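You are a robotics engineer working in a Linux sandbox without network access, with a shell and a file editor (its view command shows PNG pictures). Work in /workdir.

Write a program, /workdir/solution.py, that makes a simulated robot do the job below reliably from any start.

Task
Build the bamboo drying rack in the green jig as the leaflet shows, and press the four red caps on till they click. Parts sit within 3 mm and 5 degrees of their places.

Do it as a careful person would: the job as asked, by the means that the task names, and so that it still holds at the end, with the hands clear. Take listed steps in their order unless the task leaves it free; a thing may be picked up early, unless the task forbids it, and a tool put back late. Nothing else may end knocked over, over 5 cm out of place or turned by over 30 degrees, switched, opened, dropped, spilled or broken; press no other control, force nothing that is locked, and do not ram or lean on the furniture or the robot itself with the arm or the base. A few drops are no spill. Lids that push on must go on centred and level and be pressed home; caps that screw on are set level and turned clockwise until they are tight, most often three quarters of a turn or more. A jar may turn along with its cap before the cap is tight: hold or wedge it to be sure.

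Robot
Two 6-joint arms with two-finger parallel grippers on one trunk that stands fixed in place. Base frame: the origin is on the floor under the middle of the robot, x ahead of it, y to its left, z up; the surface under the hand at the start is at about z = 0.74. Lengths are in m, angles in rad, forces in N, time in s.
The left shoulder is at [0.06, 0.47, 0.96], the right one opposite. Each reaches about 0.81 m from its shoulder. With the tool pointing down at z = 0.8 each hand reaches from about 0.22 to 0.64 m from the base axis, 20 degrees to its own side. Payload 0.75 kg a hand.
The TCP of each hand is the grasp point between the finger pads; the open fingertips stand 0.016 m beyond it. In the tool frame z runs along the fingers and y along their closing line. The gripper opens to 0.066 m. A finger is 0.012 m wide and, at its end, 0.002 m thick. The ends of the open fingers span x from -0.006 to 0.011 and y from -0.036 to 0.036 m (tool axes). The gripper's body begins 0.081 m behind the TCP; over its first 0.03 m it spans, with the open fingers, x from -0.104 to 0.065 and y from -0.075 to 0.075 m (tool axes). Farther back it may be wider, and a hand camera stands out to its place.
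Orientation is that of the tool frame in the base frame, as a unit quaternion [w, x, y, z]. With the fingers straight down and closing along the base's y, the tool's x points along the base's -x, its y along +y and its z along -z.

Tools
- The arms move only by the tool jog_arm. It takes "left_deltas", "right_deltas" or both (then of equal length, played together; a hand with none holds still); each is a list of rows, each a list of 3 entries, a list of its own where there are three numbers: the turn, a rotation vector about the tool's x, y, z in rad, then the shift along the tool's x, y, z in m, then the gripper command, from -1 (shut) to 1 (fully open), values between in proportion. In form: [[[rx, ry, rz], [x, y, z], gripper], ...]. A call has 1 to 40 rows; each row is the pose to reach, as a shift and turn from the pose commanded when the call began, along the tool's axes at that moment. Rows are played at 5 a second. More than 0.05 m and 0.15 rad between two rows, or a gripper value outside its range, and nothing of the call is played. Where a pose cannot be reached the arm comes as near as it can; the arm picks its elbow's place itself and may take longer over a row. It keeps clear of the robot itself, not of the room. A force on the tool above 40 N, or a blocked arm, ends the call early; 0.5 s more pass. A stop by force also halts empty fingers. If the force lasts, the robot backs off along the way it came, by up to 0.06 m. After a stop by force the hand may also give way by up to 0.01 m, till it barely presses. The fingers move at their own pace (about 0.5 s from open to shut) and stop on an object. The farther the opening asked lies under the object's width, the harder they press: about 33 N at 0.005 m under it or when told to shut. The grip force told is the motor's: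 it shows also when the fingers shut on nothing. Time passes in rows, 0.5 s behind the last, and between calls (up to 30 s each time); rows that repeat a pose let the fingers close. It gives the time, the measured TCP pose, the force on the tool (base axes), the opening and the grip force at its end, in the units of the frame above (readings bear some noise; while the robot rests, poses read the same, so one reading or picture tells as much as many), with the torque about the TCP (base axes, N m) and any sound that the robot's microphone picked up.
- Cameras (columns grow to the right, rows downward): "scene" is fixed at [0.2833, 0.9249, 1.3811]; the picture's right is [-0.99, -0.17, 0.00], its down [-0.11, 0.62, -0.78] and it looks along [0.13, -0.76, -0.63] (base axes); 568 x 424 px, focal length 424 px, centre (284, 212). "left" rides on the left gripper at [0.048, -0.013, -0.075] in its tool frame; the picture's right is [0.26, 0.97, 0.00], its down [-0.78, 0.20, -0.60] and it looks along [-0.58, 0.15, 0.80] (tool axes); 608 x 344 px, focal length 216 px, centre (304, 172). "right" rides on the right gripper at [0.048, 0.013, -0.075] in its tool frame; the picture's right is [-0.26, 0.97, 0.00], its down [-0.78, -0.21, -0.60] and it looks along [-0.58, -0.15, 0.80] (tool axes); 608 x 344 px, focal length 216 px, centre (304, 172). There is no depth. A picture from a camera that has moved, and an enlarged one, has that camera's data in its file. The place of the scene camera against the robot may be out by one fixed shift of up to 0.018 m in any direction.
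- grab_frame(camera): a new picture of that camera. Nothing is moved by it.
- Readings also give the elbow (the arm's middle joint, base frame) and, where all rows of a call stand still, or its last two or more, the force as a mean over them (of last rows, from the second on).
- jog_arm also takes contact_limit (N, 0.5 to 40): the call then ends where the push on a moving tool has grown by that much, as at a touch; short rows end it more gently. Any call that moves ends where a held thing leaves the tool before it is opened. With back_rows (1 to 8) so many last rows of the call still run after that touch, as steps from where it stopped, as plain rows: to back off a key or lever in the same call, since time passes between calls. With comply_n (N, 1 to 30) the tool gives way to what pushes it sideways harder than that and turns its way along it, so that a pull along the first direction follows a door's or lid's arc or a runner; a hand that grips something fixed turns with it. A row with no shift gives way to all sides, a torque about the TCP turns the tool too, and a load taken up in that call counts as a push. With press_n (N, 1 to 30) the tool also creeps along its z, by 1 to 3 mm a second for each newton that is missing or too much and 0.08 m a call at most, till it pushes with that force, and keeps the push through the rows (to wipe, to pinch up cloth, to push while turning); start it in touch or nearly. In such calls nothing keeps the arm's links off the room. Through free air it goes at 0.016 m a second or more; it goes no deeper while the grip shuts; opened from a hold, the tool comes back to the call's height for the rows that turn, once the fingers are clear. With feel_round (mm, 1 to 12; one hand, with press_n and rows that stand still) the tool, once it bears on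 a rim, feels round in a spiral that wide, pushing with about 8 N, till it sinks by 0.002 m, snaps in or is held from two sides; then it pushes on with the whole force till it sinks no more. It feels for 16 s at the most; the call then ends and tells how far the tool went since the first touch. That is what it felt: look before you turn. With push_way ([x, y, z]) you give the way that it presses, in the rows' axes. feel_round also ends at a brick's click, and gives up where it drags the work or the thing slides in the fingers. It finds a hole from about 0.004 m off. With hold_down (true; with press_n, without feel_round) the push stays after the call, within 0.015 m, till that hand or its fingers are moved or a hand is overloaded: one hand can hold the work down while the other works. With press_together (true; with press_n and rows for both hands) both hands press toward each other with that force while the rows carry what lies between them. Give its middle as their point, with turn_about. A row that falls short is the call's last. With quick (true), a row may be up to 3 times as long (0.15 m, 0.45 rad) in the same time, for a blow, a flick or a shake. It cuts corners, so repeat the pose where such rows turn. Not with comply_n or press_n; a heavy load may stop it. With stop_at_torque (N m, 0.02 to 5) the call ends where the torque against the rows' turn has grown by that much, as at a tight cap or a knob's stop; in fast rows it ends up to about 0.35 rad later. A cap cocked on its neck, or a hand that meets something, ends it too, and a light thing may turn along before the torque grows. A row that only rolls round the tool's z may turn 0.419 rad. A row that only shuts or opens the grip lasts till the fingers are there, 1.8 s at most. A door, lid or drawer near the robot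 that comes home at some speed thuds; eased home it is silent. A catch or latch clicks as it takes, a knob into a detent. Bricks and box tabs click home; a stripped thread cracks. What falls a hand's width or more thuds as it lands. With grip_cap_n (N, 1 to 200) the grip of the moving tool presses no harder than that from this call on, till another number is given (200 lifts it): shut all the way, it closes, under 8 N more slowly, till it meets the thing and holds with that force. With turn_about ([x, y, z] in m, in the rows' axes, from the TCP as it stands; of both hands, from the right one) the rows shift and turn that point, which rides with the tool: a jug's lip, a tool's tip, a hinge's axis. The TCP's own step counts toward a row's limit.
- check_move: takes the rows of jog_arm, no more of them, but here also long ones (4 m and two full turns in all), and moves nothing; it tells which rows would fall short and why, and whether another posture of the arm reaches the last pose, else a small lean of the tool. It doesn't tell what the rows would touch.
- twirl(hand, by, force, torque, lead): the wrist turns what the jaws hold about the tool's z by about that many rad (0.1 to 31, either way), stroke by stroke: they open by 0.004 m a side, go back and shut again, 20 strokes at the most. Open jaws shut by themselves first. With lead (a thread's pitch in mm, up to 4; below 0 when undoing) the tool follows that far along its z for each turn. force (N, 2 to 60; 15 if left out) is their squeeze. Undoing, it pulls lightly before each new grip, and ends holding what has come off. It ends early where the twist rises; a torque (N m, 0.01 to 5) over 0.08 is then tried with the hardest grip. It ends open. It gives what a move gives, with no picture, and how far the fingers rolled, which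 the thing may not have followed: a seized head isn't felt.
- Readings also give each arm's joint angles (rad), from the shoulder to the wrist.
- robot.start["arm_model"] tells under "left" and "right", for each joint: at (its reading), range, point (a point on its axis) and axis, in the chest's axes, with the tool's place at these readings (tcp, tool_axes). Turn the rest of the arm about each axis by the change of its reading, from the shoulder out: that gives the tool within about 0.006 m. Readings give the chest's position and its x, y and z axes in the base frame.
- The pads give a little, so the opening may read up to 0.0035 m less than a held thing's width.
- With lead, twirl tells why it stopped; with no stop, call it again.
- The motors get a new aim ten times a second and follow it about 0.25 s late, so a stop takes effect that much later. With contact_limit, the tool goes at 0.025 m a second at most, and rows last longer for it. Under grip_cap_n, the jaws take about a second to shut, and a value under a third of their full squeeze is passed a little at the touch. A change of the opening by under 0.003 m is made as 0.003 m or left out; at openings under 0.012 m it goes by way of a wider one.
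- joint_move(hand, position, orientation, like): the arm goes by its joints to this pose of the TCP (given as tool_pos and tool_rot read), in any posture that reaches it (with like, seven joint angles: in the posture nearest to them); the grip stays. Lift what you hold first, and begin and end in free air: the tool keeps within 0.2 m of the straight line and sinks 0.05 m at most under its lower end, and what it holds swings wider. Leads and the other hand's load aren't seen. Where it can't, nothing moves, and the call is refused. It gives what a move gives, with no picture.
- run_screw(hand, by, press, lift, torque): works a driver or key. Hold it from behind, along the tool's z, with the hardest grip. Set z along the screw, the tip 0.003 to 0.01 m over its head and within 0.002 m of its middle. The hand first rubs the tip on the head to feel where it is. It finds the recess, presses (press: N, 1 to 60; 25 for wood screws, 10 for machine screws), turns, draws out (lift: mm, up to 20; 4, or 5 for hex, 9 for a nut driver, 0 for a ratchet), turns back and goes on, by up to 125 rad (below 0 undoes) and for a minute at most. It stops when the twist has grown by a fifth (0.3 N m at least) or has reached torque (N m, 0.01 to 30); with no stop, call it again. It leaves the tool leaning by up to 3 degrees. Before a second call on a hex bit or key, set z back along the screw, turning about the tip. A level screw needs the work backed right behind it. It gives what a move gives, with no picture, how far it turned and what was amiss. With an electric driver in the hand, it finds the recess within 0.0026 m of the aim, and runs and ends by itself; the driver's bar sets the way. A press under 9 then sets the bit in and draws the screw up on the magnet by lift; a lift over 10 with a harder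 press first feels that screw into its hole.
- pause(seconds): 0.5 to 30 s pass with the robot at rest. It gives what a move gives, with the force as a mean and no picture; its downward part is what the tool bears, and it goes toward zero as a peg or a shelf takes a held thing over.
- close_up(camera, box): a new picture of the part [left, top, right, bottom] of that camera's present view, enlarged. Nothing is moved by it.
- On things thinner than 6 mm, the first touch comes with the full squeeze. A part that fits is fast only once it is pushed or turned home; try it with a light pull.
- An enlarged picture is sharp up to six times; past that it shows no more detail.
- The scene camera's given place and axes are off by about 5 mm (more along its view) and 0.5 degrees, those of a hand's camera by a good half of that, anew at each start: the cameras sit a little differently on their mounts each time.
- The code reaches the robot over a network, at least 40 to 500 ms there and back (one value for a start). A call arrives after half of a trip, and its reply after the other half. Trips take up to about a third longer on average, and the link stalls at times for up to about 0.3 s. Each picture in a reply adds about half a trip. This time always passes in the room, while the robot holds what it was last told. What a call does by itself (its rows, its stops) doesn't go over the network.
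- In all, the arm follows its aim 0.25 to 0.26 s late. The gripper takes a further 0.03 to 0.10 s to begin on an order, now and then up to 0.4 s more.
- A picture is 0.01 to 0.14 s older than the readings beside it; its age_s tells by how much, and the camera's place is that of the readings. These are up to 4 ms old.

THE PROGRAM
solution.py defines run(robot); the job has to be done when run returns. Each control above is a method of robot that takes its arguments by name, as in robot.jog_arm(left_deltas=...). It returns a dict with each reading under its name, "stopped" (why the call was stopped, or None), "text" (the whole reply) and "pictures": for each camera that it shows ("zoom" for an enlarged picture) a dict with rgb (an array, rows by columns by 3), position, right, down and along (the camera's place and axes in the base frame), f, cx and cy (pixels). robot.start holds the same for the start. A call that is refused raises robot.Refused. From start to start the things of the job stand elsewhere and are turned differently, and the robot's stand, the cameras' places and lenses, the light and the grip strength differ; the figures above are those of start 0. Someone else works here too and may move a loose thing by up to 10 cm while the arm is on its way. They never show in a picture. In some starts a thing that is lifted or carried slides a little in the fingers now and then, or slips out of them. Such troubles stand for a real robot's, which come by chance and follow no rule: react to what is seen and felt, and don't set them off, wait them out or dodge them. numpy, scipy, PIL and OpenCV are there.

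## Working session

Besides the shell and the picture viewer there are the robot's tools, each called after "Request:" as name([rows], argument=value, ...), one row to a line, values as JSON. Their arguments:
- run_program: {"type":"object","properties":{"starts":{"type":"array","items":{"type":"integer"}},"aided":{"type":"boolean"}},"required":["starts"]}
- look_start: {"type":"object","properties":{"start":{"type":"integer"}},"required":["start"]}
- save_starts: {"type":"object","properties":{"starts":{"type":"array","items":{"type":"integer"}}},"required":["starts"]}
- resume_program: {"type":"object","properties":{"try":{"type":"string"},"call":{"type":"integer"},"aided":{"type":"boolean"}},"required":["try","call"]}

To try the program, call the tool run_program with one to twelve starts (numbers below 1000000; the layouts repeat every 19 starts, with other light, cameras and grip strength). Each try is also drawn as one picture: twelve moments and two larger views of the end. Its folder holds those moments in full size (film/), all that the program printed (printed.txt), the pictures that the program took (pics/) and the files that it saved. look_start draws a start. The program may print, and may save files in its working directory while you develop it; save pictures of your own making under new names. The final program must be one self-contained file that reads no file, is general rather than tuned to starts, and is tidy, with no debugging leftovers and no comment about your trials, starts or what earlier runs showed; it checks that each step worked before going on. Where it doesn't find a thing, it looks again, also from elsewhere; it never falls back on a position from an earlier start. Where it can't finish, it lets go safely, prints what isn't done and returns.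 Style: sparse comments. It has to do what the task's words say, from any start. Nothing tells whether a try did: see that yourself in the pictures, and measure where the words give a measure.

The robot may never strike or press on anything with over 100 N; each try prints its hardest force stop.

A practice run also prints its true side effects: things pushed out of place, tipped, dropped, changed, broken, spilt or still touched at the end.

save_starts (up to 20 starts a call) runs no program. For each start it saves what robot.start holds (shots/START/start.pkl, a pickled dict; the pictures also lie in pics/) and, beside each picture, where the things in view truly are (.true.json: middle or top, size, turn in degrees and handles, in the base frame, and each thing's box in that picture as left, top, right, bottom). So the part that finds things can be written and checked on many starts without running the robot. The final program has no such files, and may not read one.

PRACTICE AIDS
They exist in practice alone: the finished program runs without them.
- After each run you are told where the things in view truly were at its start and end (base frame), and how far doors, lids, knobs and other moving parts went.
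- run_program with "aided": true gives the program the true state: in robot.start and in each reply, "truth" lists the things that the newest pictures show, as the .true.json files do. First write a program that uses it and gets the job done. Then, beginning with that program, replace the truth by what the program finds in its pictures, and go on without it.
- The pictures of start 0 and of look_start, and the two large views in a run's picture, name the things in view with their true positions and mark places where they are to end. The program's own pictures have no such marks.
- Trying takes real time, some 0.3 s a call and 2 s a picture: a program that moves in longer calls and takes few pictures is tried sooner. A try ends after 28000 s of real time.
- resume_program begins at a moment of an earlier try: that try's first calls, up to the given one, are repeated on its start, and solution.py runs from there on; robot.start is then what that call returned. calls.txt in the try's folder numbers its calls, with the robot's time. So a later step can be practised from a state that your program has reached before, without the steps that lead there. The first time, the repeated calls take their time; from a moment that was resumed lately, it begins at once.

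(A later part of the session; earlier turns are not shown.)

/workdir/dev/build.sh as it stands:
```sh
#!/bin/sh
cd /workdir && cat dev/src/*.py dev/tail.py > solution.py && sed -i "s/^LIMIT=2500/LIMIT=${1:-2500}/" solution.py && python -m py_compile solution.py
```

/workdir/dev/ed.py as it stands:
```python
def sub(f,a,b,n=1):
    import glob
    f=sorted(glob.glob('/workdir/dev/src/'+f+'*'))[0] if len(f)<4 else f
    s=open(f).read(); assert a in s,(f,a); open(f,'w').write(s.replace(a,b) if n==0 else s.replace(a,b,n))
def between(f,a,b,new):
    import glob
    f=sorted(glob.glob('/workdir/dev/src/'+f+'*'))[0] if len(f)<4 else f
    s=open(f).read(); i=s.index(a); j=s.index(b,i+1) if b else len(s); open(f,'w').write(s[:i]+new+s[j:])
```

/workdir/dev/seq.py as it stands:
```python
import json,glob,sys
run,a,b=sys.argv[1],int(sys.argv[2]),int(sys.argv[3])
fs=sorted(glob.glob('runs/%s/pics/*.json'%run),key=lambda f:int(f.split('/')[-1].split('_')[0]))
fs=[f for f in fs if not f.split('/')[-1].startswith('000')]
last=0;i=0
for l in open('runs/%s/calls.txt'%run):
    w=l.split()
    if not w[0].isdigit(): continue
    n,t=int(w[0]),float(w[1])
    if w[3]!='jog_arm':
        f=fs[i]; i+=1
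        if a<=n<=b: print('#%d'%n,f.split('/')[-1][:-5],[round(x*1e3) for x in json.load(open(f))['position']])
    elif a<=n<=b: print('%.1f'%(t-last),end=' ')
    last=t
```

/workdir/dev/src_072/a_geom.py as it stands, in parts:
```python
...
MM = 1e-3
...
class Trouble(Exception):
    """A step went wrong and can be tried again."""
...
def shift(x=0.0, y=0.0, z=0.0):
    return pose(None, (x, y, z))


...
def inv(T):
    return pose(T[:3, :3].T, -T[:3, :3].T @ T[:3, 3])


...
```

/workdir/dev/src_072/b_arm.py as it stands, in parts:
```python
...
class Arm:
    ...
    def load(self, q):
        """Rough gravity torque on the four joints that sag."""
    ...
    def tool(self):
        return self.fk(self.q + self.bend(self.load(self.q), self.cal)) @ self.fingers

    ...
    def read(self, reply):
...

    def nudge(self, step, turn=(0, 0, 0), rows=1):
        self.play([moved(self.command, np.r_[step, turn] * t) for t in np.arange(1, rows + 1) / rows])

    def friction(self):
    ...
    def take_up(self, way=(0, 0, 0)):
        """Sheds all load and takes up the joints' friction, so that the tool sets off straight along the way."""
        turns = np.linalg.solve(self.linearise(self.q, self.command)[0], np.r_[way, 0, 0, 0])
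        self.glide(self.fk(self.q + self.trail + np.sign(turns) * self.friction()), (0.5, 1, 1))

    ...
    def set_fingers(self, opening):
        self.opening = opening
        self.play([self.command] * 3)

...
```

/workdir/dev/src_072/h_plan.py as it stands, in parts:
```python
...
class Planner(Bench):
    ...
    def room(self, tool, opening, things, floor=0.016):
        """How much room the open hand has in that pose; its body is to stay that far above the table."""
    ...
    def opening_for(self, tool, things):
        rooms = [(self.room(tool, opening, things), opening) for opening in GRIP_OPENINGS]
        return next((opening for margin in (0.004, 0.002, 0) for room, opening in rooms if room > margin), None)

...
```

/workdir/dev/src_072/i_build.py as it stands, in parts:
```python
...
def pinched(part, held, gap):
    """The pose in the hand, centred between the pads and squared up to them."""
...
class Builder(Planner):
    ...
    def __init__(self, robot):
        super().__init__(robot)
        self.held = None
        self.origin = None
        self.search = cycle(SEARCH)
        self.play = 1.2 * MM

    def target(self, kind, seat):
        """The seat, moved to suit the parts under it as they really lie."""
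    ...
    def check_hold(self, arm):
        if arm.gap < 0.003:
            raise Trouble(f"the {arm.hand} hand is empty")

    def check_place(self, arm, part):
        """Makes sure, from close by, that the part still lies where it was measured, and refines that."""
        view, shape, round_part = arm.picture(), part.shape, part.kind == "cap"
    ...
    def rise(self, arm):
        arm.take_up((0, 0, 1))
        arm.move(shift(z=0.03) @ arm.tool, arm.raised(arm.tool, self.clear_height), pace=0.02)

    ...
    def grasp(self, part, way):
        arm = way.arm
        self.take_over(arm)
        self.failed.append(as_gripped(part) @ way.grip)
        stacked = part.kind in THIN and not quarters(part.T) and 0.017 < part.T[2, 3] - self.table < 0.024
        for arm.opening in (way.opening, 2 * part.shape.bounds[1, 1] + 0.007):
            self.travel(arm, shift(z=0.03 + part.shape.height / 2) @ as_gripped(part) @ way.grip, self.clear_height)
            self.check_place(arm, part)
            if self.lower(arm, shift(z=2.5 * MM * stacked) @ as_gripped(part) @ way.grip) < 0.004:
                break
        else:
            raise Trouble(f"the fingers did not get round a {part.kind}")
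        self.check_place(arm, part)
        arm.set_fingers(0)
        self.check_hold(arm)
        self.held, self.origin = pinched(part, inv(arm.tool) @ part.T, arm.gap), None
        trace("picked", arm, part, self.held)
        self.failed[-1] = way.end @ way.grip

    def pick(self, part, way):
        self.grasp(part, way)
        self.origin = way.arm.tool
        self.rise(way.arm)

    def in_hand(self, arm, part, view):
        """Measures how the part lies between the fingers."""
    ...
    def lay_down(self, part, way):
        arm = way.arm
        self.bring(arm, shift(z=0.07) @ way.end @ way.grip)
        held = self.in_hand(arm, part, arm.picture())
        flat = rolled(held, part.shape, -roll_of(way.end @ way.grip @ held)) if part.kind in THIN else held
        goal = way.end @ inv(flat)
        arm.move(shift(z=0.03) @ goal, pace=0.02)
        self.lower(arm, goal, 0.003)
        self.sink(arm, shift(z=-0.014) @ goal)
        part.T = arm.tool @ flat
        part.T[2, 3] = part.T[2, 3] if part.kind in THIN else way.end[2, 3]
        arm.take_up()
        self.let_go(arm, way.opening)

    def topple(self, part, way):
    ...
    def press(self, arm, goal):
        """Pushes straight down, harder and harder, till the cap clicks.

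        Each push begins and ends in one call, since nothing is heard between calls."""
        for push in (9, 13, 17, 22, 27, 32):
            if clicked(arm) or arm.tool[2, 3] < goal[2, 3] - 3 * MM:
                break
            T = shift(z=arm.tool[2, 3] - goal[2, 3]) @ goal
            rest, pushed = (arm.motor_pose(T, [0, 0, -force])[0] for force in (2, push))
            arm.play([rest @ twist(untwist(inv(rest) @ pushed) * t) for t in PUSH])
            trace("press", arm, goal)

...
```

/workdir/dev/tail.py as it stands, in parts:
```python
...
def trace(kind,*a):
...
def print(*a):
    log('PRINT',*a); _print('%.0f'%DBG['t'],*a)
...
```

View /workdir/pics/a.png

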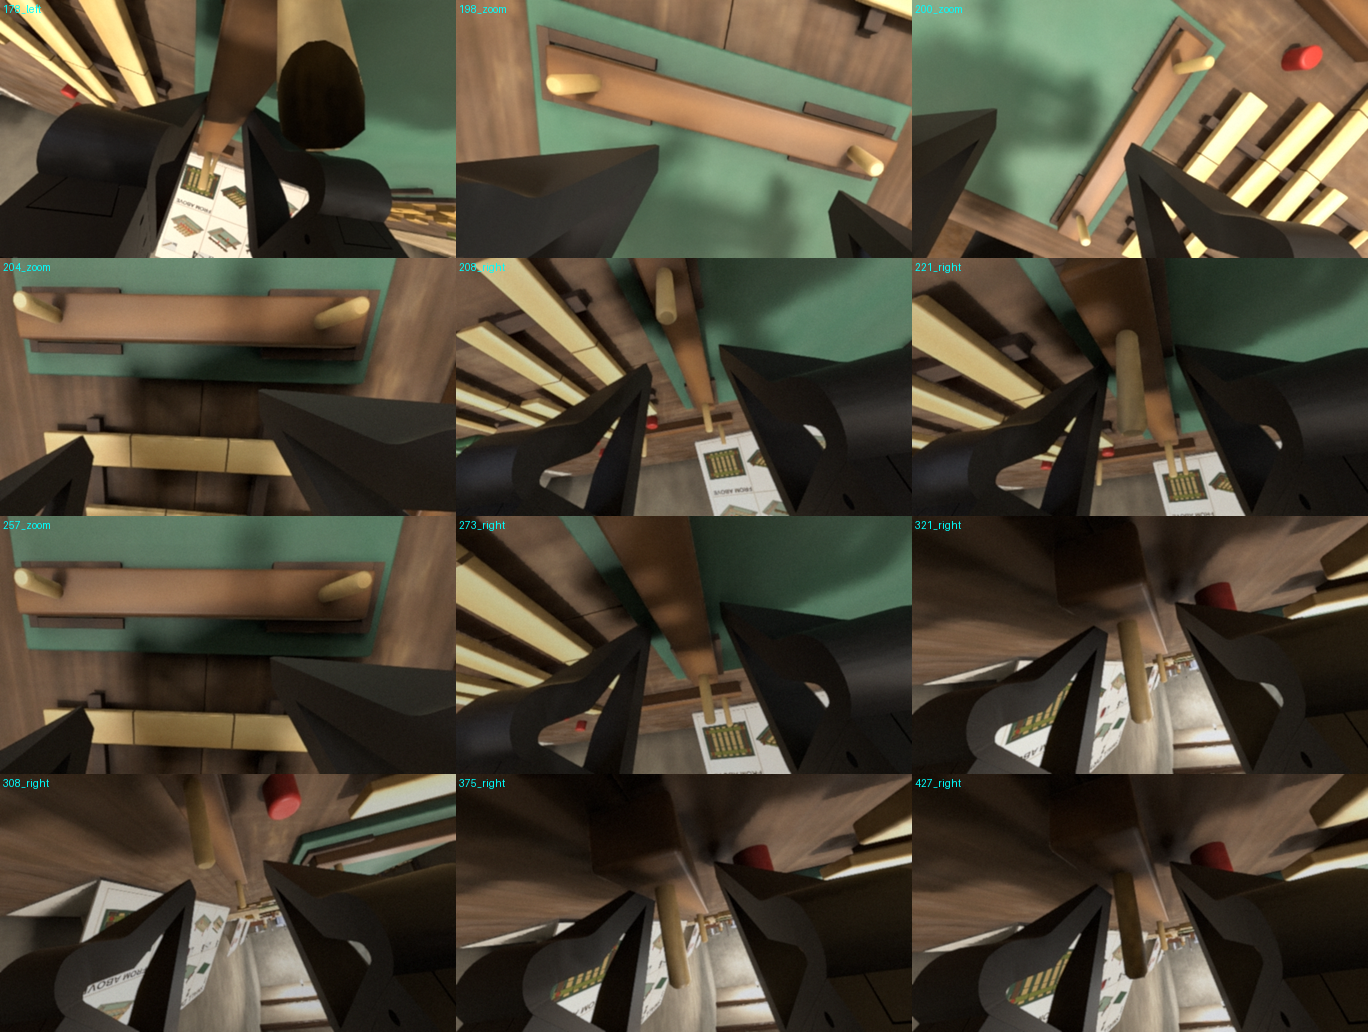

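```bash
cd /workdir && cat dev/src/h_plan.py
```

```text
# ---------------------------------------------------------------- grips

TIPPING = 12 * DEG
LEANS = np.arange(-20, 51, 5) * DEG
GRIP_OPENINGS = (0.044, 0.038, 0.033)
BODY = np.array([(x, y, -0.081) for x in np.linspace(-0.104, 0.065, 14) for y in np.linspace(-0.075, 0.075, 13)
                 if abs(x) < 0.045 or abs(y) < 0.04])
Carry = namedtuple("Carry", "cost arm grip end opening turns")


@lru_cache
def finger_points(opening):
    blade = [TIP + [x * (0.0055 + 0.22 * back), y * (0.003 + 0.5 * back), -back]
             for back in (0, 0.006, 0.013, 0.021, 0.03, 0.04, 0.055) for x in (-1, 0, 1) for y in (0, 1)]
    knuckle = [(a + 2 * b) / 3 for a in FINGER_HULLS[1] for b in FINGER_HULLS[1]]
    finger = np.vstack([blade, knuckle]) + [0, opening / 2, 0]
    return np.vstack([finger, finger * [1, -1, 1]])


def grip_at(x, floor, yaw, lean, back):
    """The tool pose that has its pads, that far behind their tips, at x and the tips' lowest edge at the floor."""
    R = tool_turn(yaw, lean)
    z = floor + back * np.cos(lean) + 0.005 * abs(np.sin(lean))
    return pose(R, np.array([x, 0, z]) - R @ (TIP - [0, 0, back]))


@lru_cache
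def grips(kind, style="flat"):
    """Tool poses in the frame by which the part is gripped, and their costs."""
    round_about, outward = np.arange(24) * np.pi / 12, LEANS[LEANS > -0.01]
    if kind == "cap" and style == "tipped":
        found = [(grip_at(0, 0.004 * (k % 2 == 0), k * np.pi / 2, lean, 0.004), 2 * (k % 2 == 0)) for k in range(4)
                 for lean in np.arange(-35, 51, 5) * DEG]
    elif kind == "cap":
        floor, back = (0.01, 0.004) if style == "high" else (0.005, 0.006)
        found = [(grip_at(0, floor, yaw, lean, back), (lean / 0.4) ** 2) for yaw in round_about for lean in outward]
    elif style == "dowel":
        found = [(grip_at(x, 0.024, yaw, lean, 0.01), (lean / 0.5) ** 2 + 2 * np.cos(yaw) ** 2)
                 for x in (-DOWEL_X, DOWEL_X) for yaw in round_about for lean in outward]
    else:
        floor, best = (0.001 if kind in THIN else 0.003), (0.021 if kind in ("rail", "cover") else 0)
        found = [(grip_at(x, floor, yaw, lean, 0.004), (lean / 0.45) ** 2 + ((abs(x) - best) / 0.028) ** 2
                  + 1.5 * (kind == "cover" and x * np.cos(yaw) >= 0))
                 for x in np.arange(-2, 3) * 0.021 for yaw in (0, np.pi) for lean in LEANS]
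    return tuple(np.array(column) for column in zip(*found))


def pushers(at, way, height):
    """Poses of the shut fingers just behind a face of that height, which begins at the point, and their costs."""
    found = []
    for yaw, lean, spin in product(np.arange(24) * np.pi / 12, np.arange(0, 51, 10) * DEG, (0, -np.pi / 2, np.pi / 2)):
        R = tool_turn(yaw, lean) @ rz(spin)
        P = (finger_points(0) - TIP) @ R.T
        floor = P[:, 2].min()
        tip = at - way * ((P[P[:, 2] < floor + height] @ way).max() + 0.005) + [0, 0, 0.003 - floor]
        found.append((pose(R, tip - R @ TIP), (lean / 0.6) ** 2 + abs(np.sin(2 * (yaw - np.arctan2(way[1], way[0]))))))
    return (np.array(column) for column in zip(*found))


def styles(part):
    """The ways to grip the part, the best first."""
    if quarters(part.T):
        return ["tipped"]
    return ["flat"] + {"foot": ["dowel"], "cap": ["high"]}.get(part.kind, [])


def variants(kind, T):
    count = 24 if kind == "cap" else 2
    return np.array([T @ pose(rz(2 * np.pi * i / count)) for i in range(count)])


def as_gripped(part):
    """The pose by which to set the fingers: a strip that lies rolled is taken across its corners."""
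    roll = roll_of(part.T)
    if quarters(part.T):
        return shift(z=part.shape.height / 2 - 0.004) @ rolled(part.T, part.shape, -roll)
    if abs(roll) < 4 * DEG or part.kind not in THIN:
        return rolled(part.T, part.shape, -roll)
    if abs(roll) < 12 * DEG:
        return part.T
    kept = np.sign(roll) * np.clip(abs(roll) - 20 * DEG, 0, 20 * DEG)
    lowest = HALF_WIDTH * abs(np.sin(roll)) + part.shape.height / 2 * (np.cos(roll) - np.cos(kept))
    return shift(z=0.022 * abs(np.sin(kept)) - lowest) @ rolled(part.T, part.shape, kept - roll)


def toppling(part, turns):
    """How a tipped part is held on its stop so that, let go, it topples by none or one quarter turn toward upright."""
    sides = np.array([part.shape.bounds[1, 1], part.shape.height / 2])
    high, wide = sides if quarters(part.T) % 2 else sides[::-1]
    angle = np.arctan(wide / high) + 12 * DEG
    if part.kind == "cap":
        angle = (62 if quarters(part.T) == 2 else 51) * DEG
    angle *= turns
    return pose(rx(-angle), (0, -0.007 * turns, high * np.cos(angle) + wide * abs(np.sin(angle)))) @ shift(z=-0.004)


class Planner(Bench):
    """Chooses arm and grip for a part, and a stop on the way where one hand cannot do it alone."""

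    def __init__(self, robot):
        super().__init__(robot)
        self.failed = []
        self.dead_ends = []
        self.care = 1.0

    def doubt(self, tools):
        """Extra costs for tool poses like those in which something went wrong."""
        return sum(4 * np.exp(-(norm(tools[..., :3, 3] - T[:3, 3], axis=-1) / 0.018) ** 2
                              - 6 * (1 - (tools[..., :3, 1] @ T[:3, 1]) ** 2)) for T in self.failed)

    def room(self, tool, opening, things, floor=0.016):
        """How much room the open hand has in that pose; its body is to stay that far above the table."""
        P = apply(tool, np.vstack([BODY, finger_points(opening)]))
        margin = (0.004 + 0.008 * self.care) * (np.arange(len(P)) < len(BODY))
        gap = P[:len(BODY), 2].min() - self.table - floor
        for shape, T in nearby(things, tool, 0.33):
            local = apply(inv(T), P)
            near = ((local > shape.bounds[0] - 0.02) & (local < shape.bounds[1] + 0.02)).all(1)
            if near.any():
                gap = min(gap, (shape.distance(local[near]) - margin[near]).min())
        return gap

    def opening_for(self, tool, things):
        rooms = [(self.room(tool, opening, things), opening) for opening in GRIP_OPENINGS]
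        return next((opening for margin in (0.004, 0.002, 0) for room, opening in rooms if room > margin), None)

    def reachable(self, arm, tool):
        return all(arm.posture(shift(z=z) @ tool, self.care) is not None for z in (0, self.clear_height - tool[2, 3]))

    def carry(self, part, start, ends, end_costs=0.0, style="flat", extra=0.0, later=False, turns=0):
        """The best way for one hand to bring the part from the start to one of the ends, or None.

        Later means: when the rack stands."""
        G, costs = grips(part.kind, style)
        H = toppling(part, turns) @ G if style == "tipped" else G
        above = (H[:, 2, :3] @ BODY.T).min(1) + H[:, 2, 3] > 0.015
        costs = np.where(above, costs, np.inf)
        arms, things = list(self.arms.values()), self.things(part)
        if later:
            things = self.things(part, *(other for other in self.parts if other.kind != "cap"))
            things += [(SHAPES[kind], self.jig @ seat) for kind, seat in SEATS if kind != "cap"]
        table = np.array([costs + extra + arm.effort(start @ G) + arm.effort(ends[:, None] @ H) for arm in arms])
        table += np.reshape(end_costs, (-1, 1)) + self.doubt(start @ G) + self.doubt(ends[:, None] @ H)
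        rolls = [pose(rx(a)) for a in ((-TIPPING, TIPPING) if (part.kind, style) == ("foot", "flat") else (0,))]
        openings, refused = {}, 0
        while refused < 150 and np.isfinite(table.min()):
            a, e, g = np.unravel_index(table.argmin(), table.shape)
            if g not in openings:
                openings[g] = self.opening_for(start @ G[g], things)
            if openings[g] is None or not self.reachable(arms[a], start @ G[g]):
                table[a, :, g] = np.inf
            elif (self.room(ends[e] @ H[g], 0.03, things) < -0.001
                  or not all(self.reachable(arms[a], ends[e] @ roll @ H[g]) for roll in rolls)):
                table[a, e, g], refused = np.inf, refused + 1
            else:
                return Carry(table[a, e, g], arms[a], G[g], ends[e], openings[g], turns)
        return None

    def onward_costs(self, kind, stops, ends, end_costs=0.0):
        """What it costs to bring a part from each of the stops on to the best of the ends."""
        G, costs = grips(kind)
        return np.min([(costs + (arm.effort(ends[:, None] @ G) + np.reshape(end_costs, (-1, 1))).min(0)
                        + arm.effort(stops[:, None] @ G)).min(1) for arm in self.arms.values()], axis=0)

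    def footprint(self, part, margin):
        length, width = part.shape.bounds[1, :2] + margin
        return np.array([(x, y, 0) for x in np.linspace(-length, length, int(length / 0.005) + 2)
                         for y in np.linspace(-width, width, int(width / 0.006) + 2)])

    def vacant(self, part, T, margin):
        P = np.vstack([apply(T, self.footprint(part, margin)) + [0, 0, z] for z in (0.004, part.shape.height - 0.004)])
        return all(shape.distance(apply(inv(S), P)).min() > 0.002 for shape, S in nearby(self.things(part), T))

    def rests(self, part):
        """Known places where the part can be laid down."""
        stops = []
        if part.kind == "foot":
            on_plate = [pose(rz(yaw), (x, y, 0)) for x in (-0.05, 0, 0.05) for y in np.arange(-3, 4) * 0.025
                        for yaw in np.arange(24) * np.pi / 12]
            outline = self.footprint(part, 0)
            stops = [self.jig @ T for T in on_plate if (np.abs(apply(T, outline)[:, :2]) < [0.125, 0.15]).all()]
        if part.kind in THIN:
            on_teeth = [self.jig @ shift(0, k * NOTCH_PITCH, 0.034) for k in (-1.5, -0.5, 0.5, 1.5)]
            stops = [T for S in on_teeth * (part.kind == "slat") + self.bearers[part.kind]
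                     for T in variants(part.kind, pose(rz(heading(S)), S[:3, 3]))]
        return [T for T in stops if self.vacant(part, T, 0.007)]

    def bareness(self, around):
        """Takes a fresh look near a point; gives a function that tells what share of some points lie on bare table."""
        chart = Chart(around - 0.25, (0.5, 0.5), self.table, 0.004)
        for dx in (-0.07, 0.07):
            chart.add(self.look_down(around[0] + dx, around[1], 0.14))
        bare = cv2.blur(chart.evidence(TABLE, FOOT), (2, 2)) > 0

        def share(P):
            i, j = np.clip((P[:, :2] - chart.corner) / chart.cell + 0.5, 0, len(bare) - 1).astype(int).T
            return bare[i, j].mean()
        return share

    def bare_spots(self, part, around):
        """Places on the bare table near a point."""
        bare = self.bareness(around)
        margin = np.array([0.012, 0.022]) if part.kind != "cap" else 0.028 if quarters(part.T) else 0.012
        outline, stops = self.footprint(part, margin), []
        turns = [0] if part.kind == "cap" else np.arange(12) * np.pi / 6
        step = 0.01 if part.kind == "cap" else 0.025
        near, far = max(around[0] - 0.15, self.jig[0, 3] - 0.05), min(around[0] + 0.15, self.jig[0, 3] + 0.2)
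        for x in np.arange(near, far, step):
            for y in np.arange(-0.15, 0.15, step) + around[1]:
                for turn in turns:
                    T = pose(rz(turn), (x, y, self.table))
                    if bare(apply(T, outline)) > 0.97 and self.vacant(part, T, margin):
                        stops.append(T)
        return stops

    def relay(self, part, stops, target, extra, twice=False):
        """The best way to one of the stops from which the part can be taken to the target, or to a second stop."""
        for S in self.dead_ends:
            stops = [T for T in stops
                     if norm((T - S)[:2, 3]) > 0.015 or part.kind != "cap" and abs(T[:3, 0] @ S[:3, 1]) > 0.17]
        if not stops:
            return None
        kind, stops, ends = part.kind, np.array(stops), variants(part.kind, target)
        onward = self.onward_costs(kind, stops, ends)
        if twice:
            onward = self.onward_costs(kind, stops, stops, onward)
            onward += 30 * norm(stops[:, :2, 3] - target[:2, 3], axis=1)
        turns = 0 if twice else np.sign(quarters(part.T))
        order = np.argsort(onward + 1e-3 * norm(stops[:, :3, 3] - part.middle, axis=1))[:150 if kind == "cap" else 1200]
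        stops, onward = stops[order], onward[order]
        if kind == "cap":
            stops, onward = np.concatenate([variants("cap", T) for T in stops]), np.repeat(onward, 24)
        for _ in range(10):
            start = as_gripped(part)
            ways = (self.carry(part, start, stops, onward, style, extra, turns=turns) for style in styles(part))
            way = next(filter(None, ways), None)
            if way is None and quarters(part.T) == 2:
                part.T = part.T @ pose(rz(np.pi / 5))
            elif way is None or twice or self.carry(part, way.end, ends, later=kind == "cap"):
                return way
            else:
                onward[norm(stops[:, :3, 3] - way.end[:3, 3], axis=1) < 0.005] = np.inf
        return None

    def detour(self, part, target, extra):
        """The way to a stop, for a part that no hand can take straight to the target."""
        stops = self.rests(part)
        way = self.relay(part, stops, target, extra)
        places = np.array([self.jig[0, 3], self.jig[1, 3] / 2 - 0.1]), part.middle[:2]
        for around in places[::-1 if part.kind in ("rail", "cover") else 1]:
            if way is None:
                stops += self.bare_spots(part, around)
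                way = self.relay(part, stops, target, extra)
        for self.care, twice in ((1.0, True), (0.2, False), (0.2, True)):
            way = way or self.relay(part, stops, target, extra, twice)
        self.care = 1.0
        return way

    def way_out(self, part):
        """For a strip that lies hemmed in: a shallow grip set off to one side, which draws it there as it shuts."""
        T, shape, things, ways = as_gripped(part), part.shape, self.things(part), []
        if part.kind in ("foot", "cap") or quarters(part.T) or self.carry(part, T, T[None]):
            return None
        along = np.minimum([0.021, 0.063, 0.105, 0.128], shape.length / 2 - 0.012)
        G = [grip_at(x, shape.height - 0.007, yaw, lean, 0.004)
             for x in np.r_[along, -along] for yaw in (0, np.pi) for lean in LEANS[::2]]
        for opening, gap, side in product((0.06, 0.046), (0.004, 0.002), (-1, 1)):
            step = shift(y=side * (opening / 2 - HALF_WIDTH - gap))
            end = T @ step
            if not self.vacant(part, end, 0) or not self.carry(part, end, end[None]):
                continue
            for arm, grip in product(self.arms.values(), G):
                cost = arm.effort(end @ grip) + self.doubt(end @ grip) + 10 * abs(grip[0, 3]) + 2 * (1 + grip[2, 2])
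                room = self.room(end @ grip, opening, things) if np.isfinite(cost) else 0
                if room > 0 and self.reachable(arm, end @ grip):
                    ways.append(Carry(cost - 1000 * min(room, gap), arm, step @ grip, end, opening, 0))
        return min(ways, key=lambda way: way.cost, default=None)

    def grippable(self, part, T):
        return any(self.carry(part, T, T[None], style=style) for style in styles(part))

    def way_in(self, part):
        """For a cap at the very edge of reach: a flat grip by the fingertips, by which to draw it nearer."""
        if part.kind != "cap" or quarters(part.T) or self.carry(part, part.T, part.T[None]):
            return None
        arm = self.nearest_arm(part.middle)
        x, y, _ = part.middle - arm.shoulder
        start = pose(rz(np.arctan2(y, x)), part.T[:3, 3])
        end = start @ pose(ry(8 * DEG), (-0.04, 0, 0.002))
        if not self.grippable(part, start @ shift(-0.04)):
            return None
        for back, lean in product(np.arange(5, -9, -1.5) * MM, np.arange(44, 59, 2) * DEG):
            grip = grip_at(0, 0.009, 0, lean, back)
            if all(arm.posture(T @ grip, 0) is not None and self.room(T @ grip, 0.033, self.things(part), 0.008) > 0
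                   for T in (start, end)):
                part.T = start
                return Carry(0, arm, grip, end, 0.033, 0)
        return None

    def clearing(self, part, way):
        """The steps by which the part has to slide that way till a hand can grip it; None if the way is blocked."""
        steps, spare = [], 0
        while spare < 3:
            steps.append(shift(*0.01 * (len(steps) + 1) * way))
            T = steps[-1] @ as_gripped(part)
            if len(steps) > 16 or T[0, 3] < self.jig[0, 3] - 0.11 or not self.vacant(part, T, -0.004):
                return None
            spare = spare + 1 if self.grippable(part, T) else 0
        return steps

    def way_clear(self, part):
        """For a strip that no hand can take where it lies: a push with the shut fingertips, at an end or a side."""
        if part.kind == "cap":
            return None
        T, bare, ways = as_gripped(part), self.bareness(part.middle[:2]), []
        footprint = self.footprint(part, 0)
        for along in np.array([(1, 0, 0), (-1, 0, 0), (0, 1, 0), (0, -1, 0)]):
            way, at = rz(heading(T)) @ along, apply(T, -along * part.shape.bounds[1])
            steps = self.clearing(part, way)
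            if steps is None:
                continue
            front = apply(T, footprint[footprint @ along > (footprint @ along).max() - 0.01])
            clutter = 1 - bare(np.vstack([apply(step, front) for step in steps]))
            starts, costs = pushers(at, way, part.shape.height)
            for arm in self.arms.values():
                total = costs + arm.effort(starts) + arm.effort(steps[-1] @ starts) + self.doubt(starts)
                for cost, start in sorted(zip(total, starts), key=lambda pair: pair[0]):
                    if (np.isfinite(cost) and self.room(start, 0, self.things()) > 0.001
                            and all(self.room(step @ start, 0, self.things(part)) > 0 for step in steps)
                            and self.reachable(arm, start) and self.reachable(arm, steps[-1] @ start)):
                        cost += 0.2 * len(steps) + 100 * clutter
                        ways.append(Carry(cost, arm, inv(part.T) @ start, steps[-1] @ part.T, 0, 0))
                        break
        return min(ways, key=lambda way: way.cost, default=None)

    def tries(self, part):
        """How often the part has been passed on, or tried to be, from where it lies."""
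        return sum(norm((T - part.T)[:2, 3]) < 0.015 for T in self.dead_ends)

    def direct(self, part, target, extra=0.0):
        if abs(roll_of(part.T)) > 12 * DEG:
            return None
        return self.carry(part, as_gripped(part), variants(part.kind, target), extra=extra)

    def grip_costs(self, part):
        """Extra costs for fingers that would come down on clutter beside a cap, or hold a rolled strip off centre."""
        if part.kind in THIN and abs(roll_of(part.T)) > 12 * DEG and not quarters(part.T):
            return ((grips(part.kind)[0] @ [*TIP, 1])[:, 0] / 0.02) ** 2
        if part.kind != "cap" or quarters(part.T):
            return 0.0
        tools = part.T @ grips("cap")[0]
        tips = TIP + [(x, s * y, 0) for x in (-0.005, 0.005) for y in (0.017, 0.023, 0.029) for s in (-1, 1)]
        P = np.array([apply(tool, tips) for tool in tools])
        P[..., 2] = part.T[2, 3]
        bare = [view.likeness(view.colours(view.project(P)))[..., [TABLE, FOOT]].sum(-1) for view in self.views]
        return 5 * (1 - np.max(bare, axis=0).mean(1))
```

```bash
cd /workdir && python - <<'E'
import json,numpy as np
P='runs/073_start6019/pics/'
for n in ('1068_left','1079_left','1088_left','1123_right','1134_right','1139_right'):
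    d=json.load(open(P+n+'.json')); s=1 if 'right' in n else -1
    C=np.array([d['right'],d['down'],d['along']]).T
    M=np.array([[-.26*s,.97,0],[-.78,-.205*s,-.6],[-.58,-.15*s,.8]]).T
    R=C@np.linalg.inv(M); p=np.array(d['position'])-R@np.array([.048,.013*s,-.075])
    print(n,(1e3*(p+R@[.003,0,.010])).round(1),R[:,2].round(3))
E
python dev/seq.py 073_start6019 1055 1085; grep -h "TEXT" runs/070_*/log.txt | grep -v "TEXT None" | cut -c1-260 | sort -k4 | uniq -f3 | head
```

```text
1068_left [480.6 184.6 833. ] [ 0.087 -0.605 -0.791]
1079_left [476.4 186.5 804.2] [ 0.083 -0.597 -0.798]
1088_left [477.4 184.5 800.2] [ 0.091 -0.611 -0.786]
1123_right [327.  202.7 846.4] [ 0.182  0.66  -0.729]
1134_right [326.7 199.1 817.9] [ 0.179  0.643 -0.745]
1139_right [327.3 202.8 818.3] [ 0.193  0.655 -0.731]
#1055 1120_right [290, 115, 905]
#1056 1121_zoom [290, 115, 905]
2.2 #1058 1123_right [293, 117, 877]
#1059 1124_zoom [293, 117, 877]
1.6 1.1 1.1 0.9 1.0 1.0 1.2 2.5 2.6 #1069 1134_right [292, 114, 851]
#1070 1135_zoom [292, 114, 851]
1.5 1.0 1.5 #1074 1139_right [292, 118, 850]
#1075 1140_zoom [292, 118, 850]
3.5 3.3 1.5 1.5 1.4 1.3 7.0 3.8 #1084 1150_left [365, 184, 946]
4.0 1220.8 #843 TEXT stopped in row 11 (left hand): the held thing left the tool; the commanded pose is now the measured one ["left joints allow a turn about the tool's z of: [2.269, -3.665]", 'stopped in row 11 (left hand): the held thing left the tool; the comma
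```

```bash
cd /workdir && python - <<'E'
exec(open('dev/ed.py').read())
sub('i_','''        Each push begins and ends in one call, since nothing is heard between calls."""''','''        Each push begins and ends in one call, since nothing is heard between calls; it ends low, or the cap
        would lift the rack."""''')
sub('i_','''            T = shift(z=arm.tool[2, 3] - goal[2, 3]) @ goal
''','''            T = shift(z=min(arm.tool[2, 3] - goal[2, 3], 2 * MM)) @ goal
''')
sub('i_','''        else:
            arm.take_up()
        trace("seated"''','''        else:
            arm.take_up((0, 0, -1 if part.kind == "cap" else 0))
        trace("seated"''')
sub('i_','''            raise Trouble(f"the {arm.hand} hand is empty")
''','''            raise Trouble(f"the {arm.hand} hand is empty")
        if arm.gap > 0.031:
            raise Trouble(f"the {arm.hand} hand holds more than one thing")
''')
sub('i_','''        arm.set_fingers(0)
        self.check_hold(arm)
        self.held, self.origin = pinched(part, inv(arm.tool) @ part.T, arm.gap), None
''','''        self.origin = None
        arm.set_fingers(0)
        self.check_hold(arm)
        self.held = pinched(part, inv(arm.tool) @ part.T, arm.gap)
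''')
sub('i_','''        self.origin = way.arm.tool
        self.rise(way.arm)
''','''        origin = way.arm.tool
        self.rise(way.arm)
        self.origin = origin
''')
sub('b_','''    def nudge(self, step, turn=(0, 0, 0), rows=1):
''','''    def nudge(self, step, turn=(0, 0, 0), rows=1):
        rows = max(rows, int(max(norm(step) / 0.04, norm(turn) / 0.12)) + 1)
''')
sub('h_','''    def opening_for(self, tool, things):
''','''    def opening_for(self, tool, things):
        if self.room(tool, 0.03, things) < -0.001:
            return None
''')
E
grep -h "picked" runs/07*/log.txt runs/06*/log.txt | awk '{print $4, $6}' | sort -k1,1 -k2,2n | awk '{if(!($1 in lo)) lo[$1]=$2; hi2[$1]=hi[$1]; hi[$1]=$2; n[$1]++} END{for(k in lo) print k,n[k],lo[k],hi2[k],hi[k]}'; grep -n "opening_for\|check_hold" dev/src/*.py
```

```text
slat 194 22.6 23.8 23.9
cap 124 16.6 18.3 18.3
rail 45 23.0 23.6 23.6
foot 288 6.4 23.2 23.2
cover 56 22.6 23.9 24.0
dev/src/h_plan.py:125:    def opening_for(self, tool, things):
dev/src/h_plan.py:153:                openings[g] = self.opening_for(start @ G[g], things)
dev/src/i_build.py:160:    def check_hold(self, arm):
dev/src/i_build.py:211:        self.check_hold(arm)
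dev/src/i_build.py:224:        self.check_hold(arm)
dev/src/i_build.py:287:        self.check_hold(arm)
```

```bash
cd /workdir && sh dev/build.sh && tail -3 solution.py | cut -c1-80
```

```text
    except Exception: _print(traceback.format_exc()[-900:])
    _print('cpu %.0f'%(time.process_time()-t0))
    pickle.dump(dict(joints=DBG.get('joints'),cmp=DBG.get('cmp'),truths=DBG.get(
```

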